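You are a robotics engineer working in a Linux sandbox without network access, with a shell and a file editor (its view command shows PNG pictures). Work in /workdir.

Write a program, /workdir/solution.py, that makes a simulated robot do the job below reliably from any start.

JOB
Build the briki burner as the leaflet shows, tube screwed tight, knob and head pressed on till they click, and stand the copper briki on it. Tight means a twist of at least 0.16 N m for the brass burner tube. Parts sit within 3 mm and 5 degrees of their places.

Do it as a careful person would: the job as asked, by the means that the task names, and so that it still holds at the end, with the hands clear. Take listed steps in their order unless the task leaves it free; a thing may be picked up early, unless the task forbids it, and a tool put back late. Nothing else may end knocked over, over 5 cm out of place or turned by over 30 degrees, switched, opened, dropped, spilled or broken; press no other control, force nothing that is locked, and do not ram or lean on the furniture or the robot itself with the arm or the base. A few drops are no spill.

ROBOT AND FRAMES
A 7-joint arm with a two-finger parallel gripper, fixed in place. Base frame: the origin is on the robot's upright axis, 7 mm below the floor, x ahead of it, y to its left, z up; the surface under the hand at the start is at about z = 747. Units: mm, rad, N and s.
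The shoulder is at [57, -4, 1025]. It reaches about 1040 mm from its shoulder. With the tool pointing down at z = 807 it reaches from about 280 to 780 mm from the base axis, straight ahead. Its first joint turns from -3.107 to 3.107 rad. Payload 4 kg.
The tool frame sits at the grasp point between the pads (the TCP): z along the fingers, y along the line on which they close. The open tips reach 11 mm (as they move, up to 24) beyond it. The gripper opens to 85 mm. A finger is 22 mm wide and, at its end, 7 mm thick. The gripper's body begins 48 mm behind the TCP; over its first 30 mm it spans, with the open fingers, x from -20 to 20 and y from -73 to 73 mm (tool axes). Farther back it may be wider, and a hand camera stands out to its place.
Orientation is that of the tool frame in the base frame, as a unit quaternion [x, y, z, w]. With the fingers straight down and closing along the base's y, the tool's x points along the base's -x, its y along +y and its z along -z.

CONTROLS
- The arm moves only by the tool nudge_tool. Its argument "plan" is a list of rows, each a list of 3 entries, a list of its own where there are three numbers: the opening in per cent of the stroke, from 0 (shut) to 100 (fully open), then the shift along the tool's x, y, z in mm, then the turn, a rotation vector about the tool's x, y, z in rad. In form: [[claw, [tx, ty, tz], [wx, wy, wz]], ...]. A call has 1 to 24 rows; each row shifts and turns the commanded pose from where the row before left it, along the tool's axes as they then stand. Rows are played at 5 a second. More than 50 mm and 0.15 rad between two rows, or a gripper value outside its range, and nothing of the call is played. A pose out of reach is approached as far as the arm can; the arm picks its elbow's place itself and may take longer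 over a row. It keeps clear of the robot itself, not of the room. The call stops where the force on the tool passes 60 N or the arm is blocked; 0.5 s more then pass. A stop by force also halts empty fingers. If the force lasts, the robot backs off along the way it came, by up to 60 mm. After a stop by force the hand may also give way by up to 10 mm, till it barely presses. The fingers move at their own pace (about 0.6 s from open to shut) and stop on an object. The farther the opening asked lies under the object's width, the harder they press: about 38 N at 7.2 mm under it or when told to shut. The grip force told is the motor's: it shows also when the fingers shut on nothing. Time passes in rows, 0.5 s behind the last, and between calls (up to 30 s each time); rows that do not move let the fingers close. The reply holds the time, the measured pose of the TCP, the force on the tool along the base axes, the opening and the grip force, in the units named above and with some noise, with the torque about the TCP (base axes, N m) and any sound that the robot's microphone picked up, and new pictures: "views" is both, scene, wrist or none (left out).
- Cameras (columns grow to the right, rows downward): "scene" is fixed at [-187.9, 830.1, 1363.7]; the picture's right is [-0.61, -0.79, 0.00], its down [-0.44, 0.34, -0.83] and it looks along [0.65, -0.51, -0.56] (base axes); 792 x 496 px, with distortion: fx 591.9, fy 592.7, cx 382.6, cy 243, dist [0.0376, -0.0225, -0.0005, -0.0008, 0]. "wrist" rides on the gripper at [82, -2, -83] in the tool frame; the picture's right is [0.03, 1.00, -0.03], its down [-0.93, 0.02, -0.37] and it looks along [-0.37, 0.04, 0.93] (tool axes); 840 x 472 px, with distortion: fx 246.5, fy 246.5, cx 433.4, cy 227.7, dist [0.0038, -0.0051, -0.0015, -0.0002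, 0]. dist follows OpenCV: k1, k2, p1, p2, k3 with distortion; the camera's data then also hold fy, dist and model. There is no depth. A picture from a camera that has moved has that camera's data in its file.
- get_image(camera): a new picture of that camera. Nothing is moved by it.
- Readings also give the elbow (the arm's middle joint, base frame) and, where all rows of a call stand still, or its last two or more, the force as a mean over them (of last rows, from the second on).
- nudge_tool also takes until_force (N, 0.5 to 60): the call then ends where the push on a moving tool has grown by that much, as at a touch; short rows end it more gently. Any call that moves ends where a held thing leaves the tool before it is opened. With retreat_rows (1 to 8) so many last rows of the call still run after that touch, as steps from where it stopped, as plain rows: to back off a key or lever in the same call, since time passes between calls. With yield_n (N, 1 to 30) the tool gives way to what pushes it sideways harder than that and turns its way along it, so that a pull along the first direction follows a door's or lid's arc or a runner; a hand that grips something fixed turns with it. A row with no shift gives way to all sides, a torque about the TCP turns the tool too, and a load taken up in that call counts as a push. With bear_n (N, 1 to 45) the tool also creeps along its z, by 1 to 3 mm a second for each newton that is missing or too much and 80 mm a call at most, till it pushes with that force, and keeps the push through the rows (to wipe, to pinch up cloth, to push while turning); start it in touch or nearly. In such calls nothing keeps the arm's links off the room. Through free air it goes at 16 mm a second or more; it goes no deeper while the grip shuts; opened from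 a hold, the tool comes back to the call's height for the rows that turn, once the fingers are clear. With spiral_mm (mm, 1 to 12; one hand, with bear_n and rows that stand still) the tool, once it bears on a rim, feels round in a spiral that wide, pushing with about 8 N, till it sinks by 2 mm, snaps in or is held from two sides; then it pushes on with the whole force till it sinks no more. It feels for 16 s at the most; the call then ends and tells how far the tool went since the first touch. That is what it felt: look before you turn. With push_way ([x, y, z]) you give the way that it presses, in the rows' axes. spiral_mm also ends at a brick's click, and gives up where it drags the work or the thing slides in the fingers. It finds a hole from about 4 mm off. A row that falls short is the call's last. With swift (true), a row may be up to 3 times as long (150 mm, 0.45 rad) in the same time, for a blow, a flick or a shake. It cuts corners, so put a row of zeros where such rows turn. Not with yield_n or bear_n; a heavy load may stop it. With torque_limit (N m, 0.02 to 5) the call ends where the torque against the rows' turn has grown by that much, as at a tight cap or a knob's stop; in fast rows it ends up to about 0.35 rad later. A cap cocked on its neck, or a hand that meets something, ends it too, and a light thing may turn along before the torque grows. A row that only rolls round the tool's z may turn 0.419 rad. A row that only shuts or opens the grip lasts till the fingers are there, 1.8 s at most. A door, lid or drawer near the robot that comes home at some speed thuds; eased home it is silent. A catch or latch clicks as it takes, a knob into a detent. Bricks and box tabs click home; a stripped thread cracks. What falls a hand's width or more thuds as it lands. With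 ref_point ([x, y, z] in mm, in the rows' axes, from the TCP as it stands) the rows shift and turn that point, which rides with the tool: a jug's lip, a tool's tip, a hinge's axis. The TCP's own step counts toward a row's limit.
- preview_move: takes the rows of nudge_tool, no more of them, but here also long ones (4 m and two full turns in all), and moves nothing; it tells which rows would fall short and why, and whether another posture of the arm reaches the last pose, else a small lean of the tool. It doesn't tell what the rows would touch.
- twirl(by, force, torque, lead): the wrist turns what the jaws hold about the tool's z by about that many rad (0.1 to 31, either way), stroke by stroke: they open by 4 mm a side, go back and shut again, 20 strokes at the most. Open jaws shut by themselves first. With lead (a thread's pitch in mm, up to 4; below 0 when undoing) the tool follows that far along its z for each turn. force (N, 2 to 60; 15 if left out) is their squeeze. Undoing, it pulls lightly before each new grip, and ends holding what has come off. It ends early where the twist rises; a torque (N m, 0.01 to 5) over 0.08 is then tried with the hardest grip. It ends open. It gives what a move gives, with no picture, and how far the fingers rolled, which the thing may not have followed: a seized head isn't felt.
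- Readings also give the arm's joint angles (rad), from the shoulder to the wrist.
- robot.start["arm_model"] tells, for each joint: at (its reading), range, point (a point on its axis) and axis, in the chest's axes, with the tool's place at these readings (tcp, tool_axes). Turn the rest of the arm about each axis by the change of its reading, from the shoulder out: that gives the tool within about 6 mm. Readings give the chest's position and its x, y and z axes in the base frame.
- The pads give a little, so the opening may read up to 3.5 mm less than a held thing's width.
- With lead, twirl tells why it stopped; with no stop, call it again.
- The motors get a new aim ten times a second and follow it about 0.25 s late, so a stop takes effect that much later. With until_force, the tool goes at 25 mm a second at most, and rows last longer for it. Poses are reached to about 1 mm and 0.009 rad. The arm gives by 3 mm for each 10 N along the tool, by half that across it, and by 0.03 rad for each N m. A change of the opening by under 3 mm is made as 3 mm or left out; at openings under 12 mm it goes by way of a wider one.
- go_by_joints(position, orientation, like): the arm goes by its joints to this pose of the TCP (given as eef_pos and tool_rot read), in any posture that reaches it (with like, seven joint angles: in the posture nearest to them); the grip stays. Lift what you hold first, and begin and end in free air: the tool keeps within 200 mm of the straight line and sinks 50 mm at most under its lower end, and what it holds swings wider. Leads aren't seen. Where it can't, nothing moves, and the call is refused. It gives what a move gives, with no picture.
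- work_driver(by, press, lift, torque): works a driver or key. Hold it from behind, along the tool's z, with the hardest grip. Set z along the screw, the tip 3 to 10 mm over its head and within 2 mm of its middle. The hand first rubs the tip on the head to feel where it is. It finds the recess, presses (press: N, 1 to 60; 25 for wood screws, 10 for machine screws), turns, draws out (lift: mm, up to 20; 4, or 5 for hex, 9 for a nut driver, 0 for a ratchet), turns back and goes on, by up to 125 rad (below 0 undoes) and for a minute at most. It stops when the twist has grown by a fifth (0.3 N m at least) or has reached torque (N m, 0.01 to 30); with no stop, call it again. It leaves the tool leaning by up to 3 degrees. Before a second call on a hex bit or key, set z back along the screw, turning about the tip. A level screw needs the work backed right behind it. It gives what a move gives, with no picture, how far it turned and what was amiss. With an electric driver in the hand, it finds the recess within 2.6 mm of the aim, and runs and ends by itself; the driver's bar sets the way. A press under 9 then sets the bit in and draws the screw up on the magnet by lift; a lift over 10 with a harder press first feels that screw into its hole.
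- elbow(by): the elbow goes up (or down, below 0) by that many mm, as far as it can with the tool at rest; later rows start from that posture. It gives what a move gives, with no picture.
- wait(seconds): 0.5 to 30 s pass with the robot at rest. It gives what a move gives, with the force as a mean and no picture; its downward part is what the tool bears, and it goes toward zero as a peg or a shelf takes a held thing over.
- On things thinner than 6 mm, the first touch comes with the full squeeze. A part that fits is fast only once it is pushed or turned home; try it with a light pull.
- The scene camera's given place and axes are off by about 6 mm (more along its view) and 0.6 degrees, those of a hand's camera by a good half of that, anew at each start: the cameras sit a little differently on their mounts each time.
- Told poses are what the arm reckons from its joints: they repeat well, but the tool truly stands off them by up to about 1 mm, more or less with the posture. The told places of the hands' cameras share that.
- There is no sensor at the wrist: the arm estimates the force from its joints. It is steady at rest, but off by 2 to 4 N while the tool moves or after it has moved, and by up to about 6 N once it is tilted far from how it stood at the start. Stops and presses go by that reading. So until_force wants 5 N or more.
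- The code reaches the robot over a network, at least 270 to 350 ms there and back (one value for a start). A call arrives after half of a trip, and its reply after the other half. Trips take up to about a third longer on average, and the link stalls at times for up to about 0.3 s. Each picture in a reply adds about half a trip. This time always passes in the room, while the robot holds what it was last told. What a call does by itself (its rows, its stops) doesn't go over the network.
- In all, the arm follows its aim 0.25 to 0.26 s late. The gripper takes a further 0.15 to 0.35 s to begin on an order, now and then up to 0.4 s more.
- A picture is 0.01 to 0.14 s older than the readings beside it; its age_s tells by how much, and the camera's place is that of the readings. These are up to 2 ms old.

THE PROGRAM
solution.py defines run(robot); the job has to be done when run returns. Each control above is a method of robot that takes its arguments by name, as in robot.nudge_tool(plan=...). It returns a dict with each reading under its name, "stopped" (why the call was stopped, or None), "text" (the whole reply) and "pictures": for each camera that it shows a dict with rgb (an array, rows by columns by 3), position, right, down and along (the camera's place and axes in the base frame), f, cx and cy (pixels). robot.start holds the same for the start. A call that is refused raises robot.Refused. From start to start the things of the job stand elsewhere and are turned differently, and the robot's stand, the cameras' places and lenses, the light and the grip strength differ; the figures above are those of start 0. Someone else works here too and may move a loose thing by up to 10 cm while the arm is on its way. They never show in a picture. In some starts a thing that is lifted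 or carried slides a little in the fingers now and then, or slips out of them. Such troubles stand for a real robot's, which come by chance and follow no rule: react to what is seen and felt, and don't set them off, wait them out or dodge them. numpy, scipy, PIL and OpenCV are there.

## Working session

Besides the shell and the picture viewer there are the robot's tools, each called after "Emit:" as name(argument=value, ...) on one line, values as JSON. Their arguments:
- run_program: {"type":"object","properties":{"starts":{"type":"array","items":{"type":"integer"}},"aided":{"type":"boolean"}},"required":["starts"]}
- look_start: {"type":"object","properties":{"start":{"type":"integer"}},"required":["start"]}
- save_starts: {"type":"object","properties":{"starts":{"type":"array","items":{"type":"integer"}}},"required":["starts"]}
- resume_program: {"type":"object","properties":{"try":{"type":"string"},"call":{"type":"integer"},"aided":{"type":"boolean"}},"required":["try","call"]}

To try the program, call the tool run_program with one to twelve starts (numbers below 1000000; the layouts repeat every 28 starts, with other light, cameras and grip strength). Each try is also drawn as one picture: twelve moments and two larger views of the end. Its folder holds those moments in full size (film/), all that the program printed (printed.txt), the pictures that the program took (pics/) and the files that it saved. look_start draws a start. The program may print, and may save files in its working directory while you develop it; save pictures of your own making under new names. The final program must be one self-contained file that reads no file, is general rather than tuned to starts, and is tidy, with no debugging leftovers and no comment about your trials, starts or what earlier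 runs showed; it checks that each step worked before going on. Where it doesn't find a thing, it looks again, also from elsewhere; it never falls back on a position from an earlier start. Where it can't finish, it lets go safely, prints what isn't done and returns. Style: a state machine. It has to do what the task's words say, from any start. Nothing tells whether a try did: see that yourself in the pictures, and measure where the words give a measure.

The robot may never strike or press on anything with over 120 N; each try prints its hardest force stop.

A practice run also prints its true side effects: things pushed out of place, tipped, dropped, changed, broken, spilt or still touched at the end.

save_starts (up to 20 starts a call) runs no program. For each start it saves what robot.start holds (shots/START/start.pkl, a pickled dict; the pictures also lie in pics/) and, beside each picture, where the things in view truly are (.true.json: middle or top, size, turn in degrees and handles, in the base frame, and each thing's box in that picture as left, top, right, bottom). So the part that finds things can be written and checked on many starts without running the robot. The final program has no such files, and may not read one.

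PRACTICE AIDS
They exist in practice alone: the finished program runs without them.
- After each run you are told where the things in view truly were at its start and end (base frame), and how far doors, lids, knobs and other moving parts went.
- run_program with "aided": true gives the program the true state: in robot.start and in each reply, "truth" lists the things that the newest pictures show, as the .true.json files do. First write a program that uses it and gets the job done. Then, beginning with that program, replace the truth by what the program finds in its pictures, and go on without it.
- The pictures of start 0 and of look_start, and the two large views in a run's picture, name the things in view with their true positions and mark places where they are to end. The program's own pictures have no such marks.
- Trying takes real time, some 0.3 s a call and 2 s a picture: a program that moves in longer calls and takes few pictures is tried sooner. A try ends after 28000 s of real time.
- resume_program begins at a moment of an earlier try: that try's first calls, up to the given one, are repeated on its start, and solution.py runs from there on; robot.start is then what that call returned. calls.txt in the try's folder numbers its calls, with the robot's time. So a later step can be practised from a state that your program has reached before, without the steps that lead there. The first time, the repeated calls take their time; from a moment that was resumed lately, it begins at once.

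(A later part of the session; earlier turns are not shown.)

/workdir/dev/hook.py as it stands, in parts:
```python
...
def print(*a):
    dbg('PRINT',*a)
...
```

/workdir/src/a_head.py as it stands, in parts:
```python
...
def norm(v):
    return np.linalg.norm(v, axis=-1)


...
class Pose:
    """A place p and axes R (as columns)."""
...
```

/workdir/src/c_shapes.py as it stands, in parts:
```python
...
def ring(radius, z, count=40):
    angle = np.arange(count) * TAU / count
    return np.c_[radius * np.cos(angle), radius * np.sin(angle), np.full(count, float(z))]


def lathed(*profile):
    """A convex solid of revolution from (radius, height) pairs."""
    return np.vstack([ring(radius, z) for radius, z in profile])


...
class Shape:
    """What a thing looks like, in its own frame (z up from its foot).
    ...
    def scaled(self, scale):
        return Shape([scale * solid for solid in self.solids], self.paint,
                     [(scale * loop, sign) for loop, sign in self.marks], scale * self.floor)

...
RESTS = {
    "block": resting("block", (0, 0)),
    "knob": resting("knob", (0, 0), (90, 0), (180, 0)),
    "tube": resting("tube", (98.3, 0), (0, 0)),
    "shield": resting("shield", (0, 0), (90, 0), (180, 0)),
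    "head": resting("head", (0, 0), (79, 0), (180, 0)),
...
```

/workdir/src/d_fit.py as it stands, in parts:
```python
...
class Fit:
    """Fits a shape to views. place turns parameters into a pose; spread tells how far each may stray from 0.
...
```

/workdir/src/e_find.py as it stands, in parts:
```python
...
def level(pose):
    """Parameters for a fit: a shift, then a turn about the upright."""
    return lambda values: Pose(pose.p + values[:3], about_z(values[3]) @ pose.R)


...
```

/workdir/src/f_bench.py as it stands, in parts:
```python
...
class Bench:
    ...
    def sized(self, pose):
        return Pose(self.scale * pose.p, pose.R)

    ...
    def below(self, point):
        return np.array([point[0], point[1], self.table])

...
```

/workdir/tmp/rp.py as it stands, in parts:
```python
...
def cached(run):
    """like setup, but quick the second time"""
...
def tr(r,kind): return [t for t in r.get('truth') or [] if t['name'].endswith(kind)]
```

View /workdir/tmp/a.jpg

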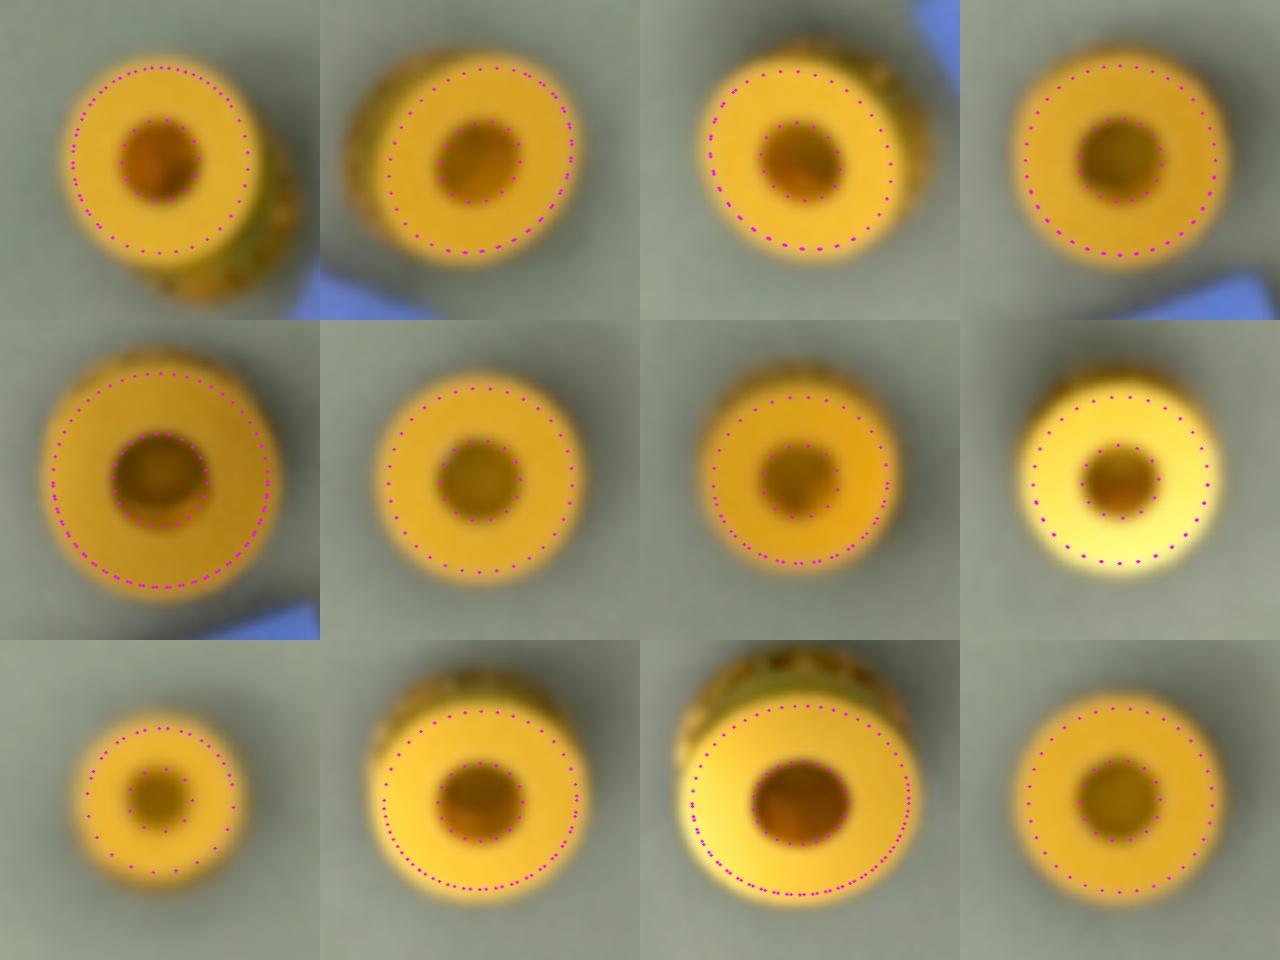

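```bash
cd /workdir/tmp; cat > t67.py <<'E'
from rp import *
job,L,P,V=cached('045_start133');b=job.bench;s=b.scale
ks=[33,34,35,36,37,38,39,40,41,48,49,50];VV={k:V(k) for k in ks}
for foot in (15.3,16.3,16.6,16.9,17.2):
    sh=Shape([lathed((foot, 0), (16.6, 14)), lathed((17.9, 14), (17.9, 17.3), (12, 19), (1, 20))], "brass",[(ring(17.8, 17.1), 0), (ring(foot, 0), 0), (ring(6.7, 0), 1)], floor=15).scaled(s)
    F=[Fit([VV[k]],sh,level(Pose(b.below(tr(P[k][2],'head')[0]['centre']))@b.sized(RESTS['head'][2])),(3,3,0,0),3) for k in ks]
    print(foot,np.array([f.quality for f in F]),np.mean([norm(f.values) for f in F]))
ims=[]
for run,pat,n in (('045_start141',632,2),('045_start143',409,0)):
    job,L,P,V=cached(run)
    ks=[k for k,p in enumerate(P) if p[2]['time']>pat];print([(k,P[k][0][5:12],len(tr(P[k][2],'tube'))) for k in ks[:16]])
    ims+=[bgr(P[k][1]) for k in (ks[:2] if n else [k for k in ks if 'survey' in P[k][0]][:4])]
ims=[cv2.resize(i,(840,472)) for i in ims]
cv2.imwrite('a.jpg',np.vstack([np.hstack(ims[i:i+2]) for i in (0,2,4)]))
E
python3 t67.py
```

```text
15.3 [0.48 0.5  0.5  0.46 0.42 0.3  0.55 0.33 0.68 0.44 0.4  0.3 ] 1.4688019617935681
16.3 [0.82 0.83 0.81 0.72 0.62 0.86 0.9  0.48 1.   0.7  0.57 0.8 ] 0.5720036608360096
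16.6 [1.   1.   1.   0.93 0.79 1.   1.   0.66 1.   0.95 0.88 1.  ] 0.3844875527868811
16.9 [1.   1.   1.   0.96 0.91 1.   1.   0.79 1.   0.99 0.98 1.  ] 0.3035585669627759
17.2 [1.   1.   1.   0.99 0.92 1.   1.   0.91 1.   0.99 0.99 1.  ] 0.2925638049311056
[(56, 'look_at', 1), (57, 'look_at', 1), (58, 'look_at', 1), (59, 'look_at', 1), (60, 'survey<', 1), (61, 'survey<', 1), (62, 'survey<', 1), (63, 'survey<', 1), (64, 'survey<', 1), (65, 'survey<', 1), (66, 'look_at', 1), (67, 'look_at', 1), (68, 'look_at', 1), (69, 'look_at', 1), (70, 'survey<', 1), (71, 'survey<', 1)]
[(40, 'look_at', 1), (41, 'look_at', 1), (42, 'look_at', 1), (43, 'look_at', 1), (44, 'survey<', 1), (45, 'survey<', 1), (46, 'survey<', 1), (47, 'survey<', 1), (48, 'survey<', 1), (49, 'survey<', 1), (50, 'survey<', 1), (51, 'survey<', 1), (52, 'survey<', 1), (53, 'survey<', 1), (54, 'survey<', 1), (55, 'survey<', 1)]
```

View /workdir/tmp/a.jpg

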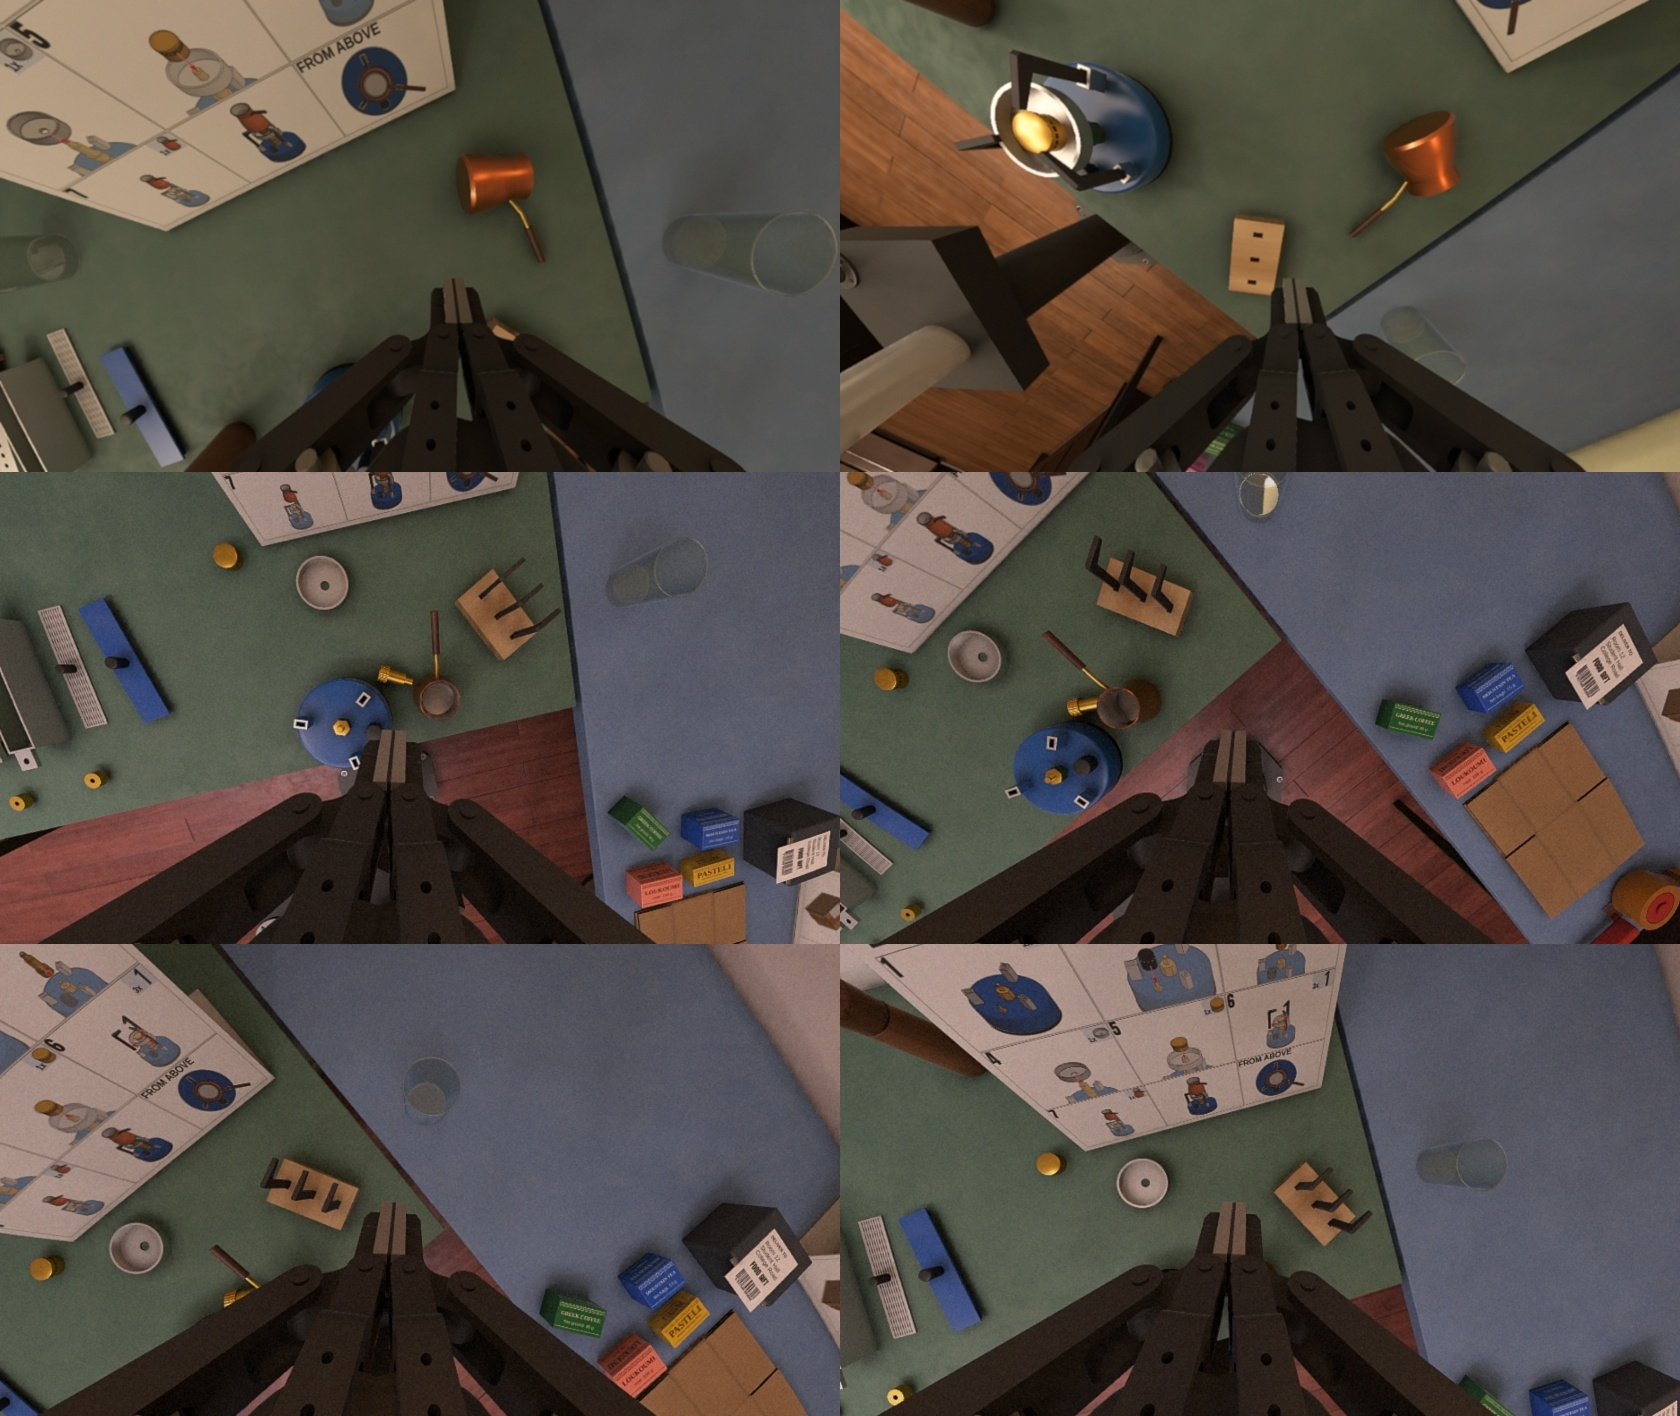

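```bash
cd /workdir && wc -l src/*.py && cat build.sh
```

```text
  115 src/a_head.py
  243 src/b_arm.py
  176 src/c_shapes.py
  255 src/d_fit.py
  265 src/e_find.py
  284 src/f_bench.py
   80 src/g_grasp.py
  203 src/h_hand.py
  466 src/i_job.py
 2087 total
#!/bin/sh
# ./build.sh            final;  ./build.sh dev [extra.py]   with hook
cd /workdir
if [ "$1" = dev ]; then shift; cat src/*.py "$@" dev/hook.py > solution.py
else cat src/*.py | grep -v '^ *dbg(' > solution.py; fi
python3 -m py_compile solution.py && wc -l solution.py
```

```bash
cd /workdir && cat src/a_head.py src/b_arm.py src/c_shapes.py
```

```text
"""Builds the briki burner and stands the briki on it.

A state machine takes the leaflet's steps in order: knob, tube, wind shield, head,
three pot supports, briki. Each part is found by its colour, measured by fitting its
outline to pictures from the hand camera, and seated by feel.

Lengths are in mm. The parts' dimensions are those that go with a tank 150 mm wide;
the scale of the set at hand is measured.
"""
import contextlib
import functools
import itertools
import operator
import re

import cv2
import numpy as np
from scipy import ndimage
from scipy.optimize import least_squares
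from scipy.spatial import ConvexHull, cKDTree
from scipy.spatial.transform import Rotation

X, Y, Z = np.eye(3)
TAU = 2 * np.pi
by_rating = operator.itemgetter(0)


class Setback(Exception):
    """A step did not work out and has to be taken up again."""


class Refusal(Setback):
    """The robot would not make a move."""


# ---------------------------------------------------------------- geometry

def norm(v):
    return np.linalg.norm(v, axis=-1)


def unit(v):
    return v / np.maximum(norm(v), 1e-9)[..., None]


def wrap(angle):
    return (angle + np.pi) % TAU - np.pi


def heading(angle):
    return np.array([np.cos(angle), np.sin(angle), 0.0])


def bearing(v):
    return np.arctan2(v[1], v[0])


def turn(vector):
    return Rotation.from_rotvec(vector).as_matrix()


def turn_of(matrix):
    return Rotation.from_matrix(matrix).as_rotvec()


def about_y(angle):
    c, s = np.cos(angle), np.sin(angle)
    return np.array([[c, 0, s], [0, 1, 0], [-s, 0, c]])


def about_z(angle):
    c, s = np.cos(angle), np.sin(angle)
    return np.array([[c, -s, 0], [s, c, 0], [0, 0, 1]])


def fingers_down(yaw):
    """The tool's axes with the fingers down and the camera standing out towards yaw."""
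    return about_z(yaw) @ np.diag([1.0, -1.0, -1.0])


class Pose:
    """A place p and axes R (as columns)."""

    def __init__(self, p=(0, 0, 0), R=None):
        self.p = np.array(p, float)
        self.R = np.eye(3) if R is None else R

    def __call__(self, points):
        return np.asarray(points) @ self.R.T + self.p

    def __matmul__(self, other):
        return Pose(self(other.p), self.R @ other.R)

    def __add__(self, shift):
        return Pose(self.p + shift, self.R)

    def inverse(self):
        return Pose(-self.p @ self.R, self.R.T)

    def turned(self, R, pivot):
        return Pose(pivot + R @ (self.p - pivot), R @ self.R)

    @property
    def axis(self):
        return self.R[:, 2]

    @property
    def yaw(self):
        return bearing(self.R[:, 0])

    @property
    def tilt(self):
        return np.arccos(np.clip(self.R[2, 2], -1, 1))


# ---------------------------------------------------------------- the arm

STROKE = 85.0
CAMERA_IN_TOOL = np.array([80.0, 0.0, -82.0])


def tip_reach(opening):
    """How far the finger tips stand beyond the TCP at this opening."""
    return np.sqrt(57.15 ** 2 - (opening / 2 - 5.4) ** 2) - 32.85


class Kinematics:
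    """Shoulder, elbow and wrist of the arm, with the link lengths of its model."""

    SIDE_STEPS = (-11.8, 12.9)

    def __init__(self, start):
        model = start["arm_model"]
        point = np.array(model["point"])
        axis = np.array(model["axis"])
        self.shoulder = np.array(start["chest position"]) + [*point[0, :2], point[1, 2]]
        self.upper = abs((point[3] - point[1]) @ axis[2])
        self.fore = abs((point[5] - point[3]) @ axis[4])
        self.hand = norm(model["tcp"] - point[5])
        self.low, self.high = np.array(model["range"]).T

    def chain(self, q):
        """The elbow, the wrist and the tool's pose at these joint angles."""
        R = about_z(q[0]) @ about_y(q[1])
        elbow = self.shoulder + R @ [0, self.SIDE_STEPS[0], self.upper]
        R = R @ about_z(-q[2]) @ about_y(q[3])
        wrist = elbow + R @ [0, self.SIDE_STEPS[1], self.fore]
        R = R @ about_z(-q[4]) @ about_y(q[5]) @ about_z(np.pi - q[6])
        return elbow, wrist, Pose(wrist + self.hand * R[:, 2], R)

    def postures(self, pose):
        """The joint angles for a pose with the elbow up, for both ways of bending the wrist."""
        w = pose.p - self.hand * pose.axis - self.shoulder
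        bend = np.clip((w @ w - self.upper ** 2 - self.fore ** 2) / (2 * self.upper * self.fore), -1, 1)
        q1, q4 = bearing(w), np.arccos(bend)
        q2 = np.arccos(w[2] / norm(w)) - np.arctan2(self.fore * np.sin(q4), self.upper + self.fore * bend)
        m = (about_z(q1) @ about_y(q2 + q4)).T @ pose.R
        q5, q6, q7 = -np.arctan2(m[1, 2], m[0, 2]), np.arccos(np.clip(m[2, 2], -1, 1)), np.arctan2(m[2, 1], m[2, 0])
        return np.array([[q1, q2, 0, q4, q5, q6, q7], [q1, q2, 0, q4, wrap(q5 + np.pi), -q6, wrap(q7 + np.pi)]])

    def leeway(self, q):
        """How far joint angles stay from their ends and from awkward postures; below 0 they won't do."""
        return min((q - self.low).min() - 0.1, (self.high - q).min() - 0.1,
                   q[3] - 0.22, 2.3 - abs(q[4]), abs(q[5]) - 0.2)

    def solve(self, pose):
        return max(self.postures(pose), key=self.leeway)

    def nearest(self, pose, joints):
        return min(self.postures(pose), key=lambda q: abs(q - joints).sum())

    def slack(self, pose):
        return self.leeway(self.solve(pose))

    def legs(self, first, last):
        """Postures on the way between two others, so close that the tool runs nearly straight between them."""
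        for count in range(1, 6):
            way = np.linspace(first, last, 2 * count + 1)
            places = np.array([self.chain(q)[2].p for q in way])
            bulge = places[1::2] - (places[:-1:2] + places[2::2]) / 2
            if norm(bulge).max() < 130 and bulge[:, 2].min() > -35:
                break
        return way[2::2]

    def outward(self, point):
        return bearing(point - self.shoulder)

    def raised(self, pose, rise):
        """The pose so much higher; drawn in as far as the reach demands, and righted as far as the wrist does."""
        pose = pose + rise * Z
        for _ in range(12):
            wrist = pose.p - self.hand * pose.axis - self.shoulder
            reach = np.sqrt(max((0.992 * (self.upper + self.fore)) ** 2 - wrist[2] ** 2, 0))
            drawn = pose + min(0, reach - norm(wrist[:2])) * heading(bearing(wrist))
            if self.postures(drawn)[0, 5] < self.high[5] - 0.06:
                break
            pose = pose.turned(turn(0.08 * np.cross(pose.axis, -Z)), pose.p)
        return drawn


class Arm:
    """Moves the tool and keeps the newest readings."""

    TWIST = 0.25  # N m: what a thread is tightened with
    RIPPLE = 0.12  # N m: how far a single reading of the torque may be off

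    def __init__(self, robot):
        self.robot = robot
        self.kinematics = Kinematics(robot.start)
        self.reply = robot.start
        self.opening = min(STROKE, self.width)
        self.aim = self.pose
        self.last_holding = self.pose.p
        self.clicked = False

    @property
    def pose(self):
        return Pose(self.reply["eef_pos"], Rotation.from_quat(self.reply["tool_rot"]).as_matrix())

    @property
    def joints(self):
        return np.array(self.reply["joint angles"])

    @property
    def width(self):
        return self.reply["grip_width"]

    @property
    def force(self):
        return np.array(self.reply.get("mean force", self.reply["force"]))

    def call(self, control, **arguments):
        try:
            self.reply = getattr(self.robot, control)(**arguments)
        except self.robot.Refused as refusal:
            raise Refusal(f"{control} was refused: {refusal}") from None
        self.aim = self.pose
        if self.width > 3:
            self.last_holding = self.pose.p
        for sound in re.findall("snap|click|pop", str(self.reply.get("heard"))):
            self.clicked = sound != "pop"
        if "left the tool" in str(self.reply["stopped"]):
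            raise Setback("it slipped out of the fingers")
        return self.reply

    def row(self, shift=(0, 0, 0), twist=(0, 0, 0)):
        return [100 * self.opening / STROKE, [float(v) for v in shift], [float(v) for v in twist]]

    def play(self, rows, **options):
        """Plays rows; tells whether they were stopped."""
        for first in range(0, len(rows), 24):
            if self.call("nudge_tool", plan=rows[first:first + 24], **options)["stopped"]:
                return True
        return False

    def arrive(self, goal):
        """If the tool is as near the goal as the arm's steps allow, the goal is what it aims at."""
        if norm(self.pose.p - goal.p) < 1.6 and norm(turn_of(goal.R.T @ self.pose.R)) < 0.015:
            self.aim = goal

    def go(self, goal, step, **options):
        """Goes straight for the goal in rows no more than step long; tells whether it was stopped."""
        here = self.aim
        shift, twist = goal.p - here.p, turn_of(here.R.T @ goal.R)
        count = int(max(norm(shift) / step, norm(twist) / 0.12)) + 1
        return self.play([self.row(shift @ here.R @ turn(twist * i / count) / count, twist / count)
                          for i in range(count)], **options)

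    def move(self, goal, step=25.0):
        """Goes straight to the goal through free air."""
        for _ in range(3):
            if norm(goal.p - self.aim.p) < 0.3 and norm(turn_of(goal.R.T @ self.aim.R)) < 0.005:
                return
            if self.go(goal, step) or norm(self.force) > 18:
                raise Setback("the hand met something on its way")
            self.arrive(goal)
        if norm(self.pose.p - goal.p) > 10:
            raise Setback("the hand did not get where it was sent")

    def feel(self, goal, force=7.0, step=3.0):
        """Goes slowly to the goal; tells whether it touched something on the way."""
        stopped = self.go(goal, step, until_force=force)
        self.arrive(goal)
        return stopped

    def bear(self, force, **options):
        """Presses straight down with so many newtons."""
        self.play([self.row()] * 8, bear_n=force, push_way=(-Z @ self.pose.R).tolist(), **options)

    def push(self, force):
        """Pushes down till something clicks or the force is reached, then eases off.

        The arm gives outward under load, so each step also steers it back onto its line.
        """
        line = self.pose
        down = -Z - 0.15 * heading(self.kinematics.outward(line.p))

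        def creep(way):
            here = self.pose
            shift = (line.p - here.p) * [1, 1, 0] + way * down
            self.play([self.row(shift @ here.R, turn_of(here.R.T @ line.R)), self.row()])

        for _ in range(4 + int(force / 2)):
            if self.clicked or self.force[2] > force:
                break
            creep(3)
        for _ in range(8):
            if self.force[2] < 5:
                break
            creep(-min(0.7 * self.force[2], 12))

    def twirl(self, angle, torque=TWIST):
        """Screws what is between the fingers; tells how far they rolled, and the twist that stopped them, if any."""
        self.opening = self.width + 10
        reply = self.call("twirl", by=float(angle), force=20, torque=torque, lead=float(1.5 * np.sign(angle)))
        stopped = str(reply["stopped"])
        slip = re.search(r"about ([\d.]+) N m", stopped)
        return reply["fingers rolled"], float(slip[1]) if slip else torque * ("twist" in stopped)

    def wrench(self):
        """Turns on while pressing down, so that the table holds the work; tells the twist reached."""
        self.grip(0)
        self.bear(20)
        readings = []
        for angle in [0] * 4 + [0.025] * 16:
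            self.play([self.row(twist=angle * Z), self.row()])
            readings.append(self.reply["wrist_torque"][2])
            twist = max(np.mean(readings[-3:]), readings[-1] - self.RIPPLE) - np.mean(readings[:4])
            if twist > self.TWIST:
                break
        self.bear(1)
        return twist

    def rise(self, height):
        self.move(self.kinematics.raised(self.aim, height), 12)

    def swing(self, goal, posture):
        """Goes to the goal by the joints. Where the arm finds no way in one go, it first goes a part of it."""
        for share in (1, 0.55, 1, 0.98, 0.3, 1, 0.75, 0.98, 0.15, 1, 0.45, 0.98):
            q = self.joints + share * (posture - self.joints)
            stop = goal if share == 1 else self.kinematics.chain(q)[2]
            with contextlib.suppress(Refusal):
                self.call("go_by_joints", position=stop.p.tolist(), like=q.tolist(),
                          orientation=Rotation.from_matrix(stop.R).as_quat().tolist())
                if self.reply["stopped"] or norm(self.pose.p - stop.p) > 10:
                    raise Setback("the arm was stopped on its way")
                if share > 0.9:
                    self.arrive(goal)
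                    return
        raise Refusal("the arm finds no way there")

    def grip(self, opening):
        aim = self.aim
        self.opening = float(np.clip(opening, 0, STROKE))
        self.play([self.row()] * 2)
        self.arrive(aim)


# ---------------------------------------------------------------- shapes

def ring(radius, z, count=40):
    angle = np.arange(count) * TAU / count
    return np.c_[radius * np.cos(angle), radius * np.sin(angle), np.full(count, float(z))]


def lathed(*profile):
    """A convex solid of revolution from (radius, height) pairs."""
    return np.vstack([ring(radius, z) for radius, z in profile])


def oblong(length, width, z):
    return np.array([[-1, -1, 0], [1, -1, 0], [1, 1, 0], [-1, 1, 0]]) * [length / 2, width / 2, 0] + z * Z


def box(xs, ys, zs):
    return np.array(list(itertools.product(xs, ys, zs)), float)


def plate(outline, thickness):
    return np.array([(x, side * thickness / 2, z) for x, z in outline for side in (-1, 1)])


def rod(start, end, radius):
    """A round bar between two (x, z) points."""
    slope = about_y(np.arctan2(end[0] - start[0], end[1] - start[1]))
    return np.vstack([ring(radius, 0, 16) @ slope.T + [x, 0, z] for x, z in (start, end)])


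def spread_out(points, count):
    """So many of the points, as far from each other as may be."""
    chosen, gap = [], norm(points - points.mean(0))
    for _ in range(count):
        chosen.append(points[gap.argmax()])
        gap = np.minimum(gap, norm(points - chosen[-1]))
    return np.array(chosen)


def skin_of(solids, spacing):
    """Points about so far apart on the surface of solids."""
    points = []
    for solid in solids:
        for a, b, c in solid[ConvexHull(solid).simplices]:
            u, v = np.meshgrid(*(np.linspace(0, 1, int(2 * norm(end - a) / spacing) + 2) for end in (b, c)))
            points.append(a + np.outer(u[u + v <= 1], b - a) + np.outer(v[u + v <= 1], c - a))
    points = np.vstack([*solids, *points])
    return points[np.unique(np.rint(points / spacing), axis=0, return_index=True)[1]]


class Shape:
    """What a thing looks like, in its own frame (z up from its foot).

    solids: convex pieces, whose joint outline is looked for where it is more than floor above their lowest point.
    paint: the name of its colour.
    marks: loops on faces that look up, or at height 0 on the underside;
        each with +1 if it is brighter outside, -1 if inside, else 0.
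    """

    def __init__(self, solids, paint, marks=(), floor=-1.0):
        self.solids, self.paint, self.marks, self.floor = solids, paint, marks, floor

    def scaled(self, scale):
        return Shape([scale * solid for solid in self.solids], self.paint,
                     [(scale * loop, sign) for loop, sign in self.marks], scale * self.floor)

    def above(self, floor):
        return Shape(self.solids, self.paint, self.marks, floor)

    def at(self, pose):
        return [pose(solid) for solid in self.solids]

    def corners(self):
        return np.vstack(self.solids)

    def faces(self):
        return [np.unique(ConvexHull(solid).equations.round(4), axis=0) for solid in self.solids]

    def distance(self, points):
        """About how far points lie outside; below 0 they are inside."""
        return np.min([(points @ face[:, :3].T + face[:, 3]).max(-1) for face in self.faces], 0)

    def skin(self):
        return skin_of(self.solids, 3)

    def probes(self):
        """Points spread just under the surface."""
        low, high = self.corners.min(0), self.corners.max(0)
        points = np.random.default_rng(0).uniform(low, high, (6000, 3))
        depth, floor = -self.distance(points), min(low[2] + self.floor, high[2])
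        return spread_out(points[(depth > 1.5) & (depth < 5) & (points[:, 2] > floor - 5)], 48)


# The tank's x axis points at its valve stem, a support's away from its arm, the briki's along its handle.
TANK_RADIUS, TANK_TOP = 75.0, 46.5
STEM, STEM_TOP = np.array([50.5, 0.0, 50.3]), 63.2
BOSS_TOP, STUD_TOP = 62.7, 74.7
SOCKET_FLOOR, SOCKET_TOP = 47.0, 72.2
SOCKETS = [Pose(57.9 * heading(angle), about_z(angle)) for angle in np.radians([60, 180, -60])]
KNURL_RADIUS, TUBE_SHOULDER, TUBE_LENGTH = 14.8, 45.5, 60.0
SUPPORT_LENGTH, SUPPORT_THICKNESS = 96.0, 6.3
BLOCK_TOP, SLOT_FLOOR, SLOT_PITCH, SLOT_LEAN = 27.7, 7.6, 42.2, -0.05
BRIKI_RIM, BRIKI_HEIGHT = 31.3, 78.0

SLEEVES = [socket(box((-10, 10), (-6.8, 6.8), (TANK_TOP, SOCKET_TOP))) for socket in SOCKETS]
DRUM = lathed((TANK_RADIUS, 6), (TANK_RADIUS, 42), (74.2, 45), (71.5, TANK_TOP))
SHAPES = {
    "tank": Shape([DRUM, *SLEEVES, lathed((13, TANK_TOP), (13, BOSS_TOP), (5, STUD_TOP))], "blue"),
    "drum": Shape([DRUM], "blue", floor=14),
    "sockets": Shape(SLEEVES, "steel", [(socket(oblong(13.5, 7.15, SOCKET_TOP)), 1) for socket in SOCKETS]
                     + [(socket(oblong(19.9, 13.6, SOCKET_TOP)), -1) for socket in SOCKETS], floor=np.inf),
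    "knob": Shape([lathed((13.5, 0), (13.5, 16), (12.8, 18.6), (11.5, 20))], "black", [(ring(3.4, 0), 1)]),
    "tube": Shape([lathed((KNURL_RADIUS, 0), (KNURL_RADIUS, 16)), lathed((10.6, 16), (10.6, TUBE_SHOULDER)),
                   lathed((6.3, TUBE_SHOULDER), (6.3, 58.5), (5.2, TUBE_LENGTH))], "brass"),
    "shield": Shape([lathed((40.3, 0), (40.3, 16.8))], "steel",
                    [(ring(40.3, 16.8), 0), (ring(7.35, 2.8), 0), (ring(40.3, 0), 0), (ring(7.35, 0), 0)], floor=16),
    "head": Shape([lathed((15.3, 0), (16.6, 14)), lathed((17.9, 14), (17.9, 17.3), (12, 19), (1, 20))], "brass",
                  [(ring(17.8, 17.1), 0), (ring(15.3, 0), 0), (ring(6.7, 0), 1)], floor=15),
    "support": Shape([plate([(-6.35, 0), (6.35, 0), (6.35, 92), (2.3, 96), (-6.35, 96)], SUPPORT_THICKNESS),
                      plate([(-6.35, 84.5), (-6.35, 96), (-35.85, 96), (-35.85, 89.7)], SUPPORT_THICKNESS)], "black"),
    "block": Shape([box((-36.85, 36.85), (-63.3, 63.3), (0, BLOCK_TOP))], "wood",
                   [(oblong(73.7, 126.6, BLOCK_TOP), 0)], floor=24),
    "briki": Shape([lathed((35, 0), (38.5, 5), (39, 14), (36.5, 32), (28.5, 60)),
                    lathed((28.5, 60), (BRIKI_RIM, BRIKI_HEIGHT - 1), (BRIKI_RIM, BRIKI_HEIGHT)),
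                    rod((29, 61), (46, 73), 2.7), rod((46, 73), (71, 84), 2.7), rod((71, 84), (125, 104), 6)],
                   "copper", [(ring(BRIKI_RIM - 0.6, BRIKI_HEIGHT), 0)]),
}


def resting(kind, *leans):
    """The poses of a thing on the table, for leans given as its tilt and its turn about its own axis, in degrees."""
    turns = [about_y(tilt) @ about_z(spin) for tilt, spin in np.radians(leans)]
    return [Pose(-(SHAPES[kind].corners @ R[2]).min() * Z, R) for R in turns]


# The ways in which things can rest on the table, the usual one first.
RESTS = {
    "block": resting("block", (0, 0)),
    "knob": resting("knob", (0, 0), (90, 0), (180, 0)),
    "tube": resting("tube", (98.3, 0), (0, 0)),
    "shield": resting("shield", (0, 0), (90, 0), (180, 0)),
    "head": resting("head", (0, 0), (79, 0), (180, 0)),
    "support": resting("support", (90, 90), (90, -90), (71.8, 180), (90, 0)),
    "briki": resting("briki", (0, 0), (97, 80), (97, -80), (97, 98), (97, -98)),
}
# The poses in which some things are laid down; from the steeper ones, the knob and the head tip onto their sides.
BEDS = {"knob": resting("knob", (90, 0), (105, 0)), "head": resting("head", (79, 0), (100, 0)),
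        "support": RESTS["support"][:3]}


def finger_solids(opening):
    """The fingers, their links and the palm in the tool frame."""
    tip, half = tip_reach(opening), opening / 2
    knuckle = box((-20, 20), (half + 3, half + 25), [tip - 44])
    finger = [box((-11, 11), (half, half + 7.5), (tip - 38, tip)),
              np.vstack([box((-8, 8), (half + 5, half + 11), [tip - 3]),
                         box((-11, 11), (half + 1, half + 16), [tip - 44])]),
              np.vstack([knuckle, box((-14, 14), (half + 20, half + 36), [tip - 62]),
                         box((-20, 20), (8, 66), [-85])])]
    return finger + [solid * [1, -1, 1] for solid in finger] + [box((-21, 21), (-30, 30), (-85, -47))]


@functools.cache
def hand_balls(opening):
    """The hand as balls (x, y, z, radius) in the tool frame: fingers, links, body, cameras and wrist."""
    solids = finger_solids(opening)
    fingers, links = skin_of(solids[0:2] + solids[3:5], 5), skin_of([solids[2], *solids[5:]], 12)
    return np.vstack([np.c_[fingers, np.zeros(len(fingers))], np.c_[links, np.full(len(links), 2)],
                      [(0, 0, -z, 46) for z in range(125, 320, 30)], [(-35, 0, -120, 32), (55, 0, -115, 26)],
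                      [(85, y, -95, 30) for y in (-10, 10)], [(70, y, -160, 27) for y in (-30, 0, 30)]])
```

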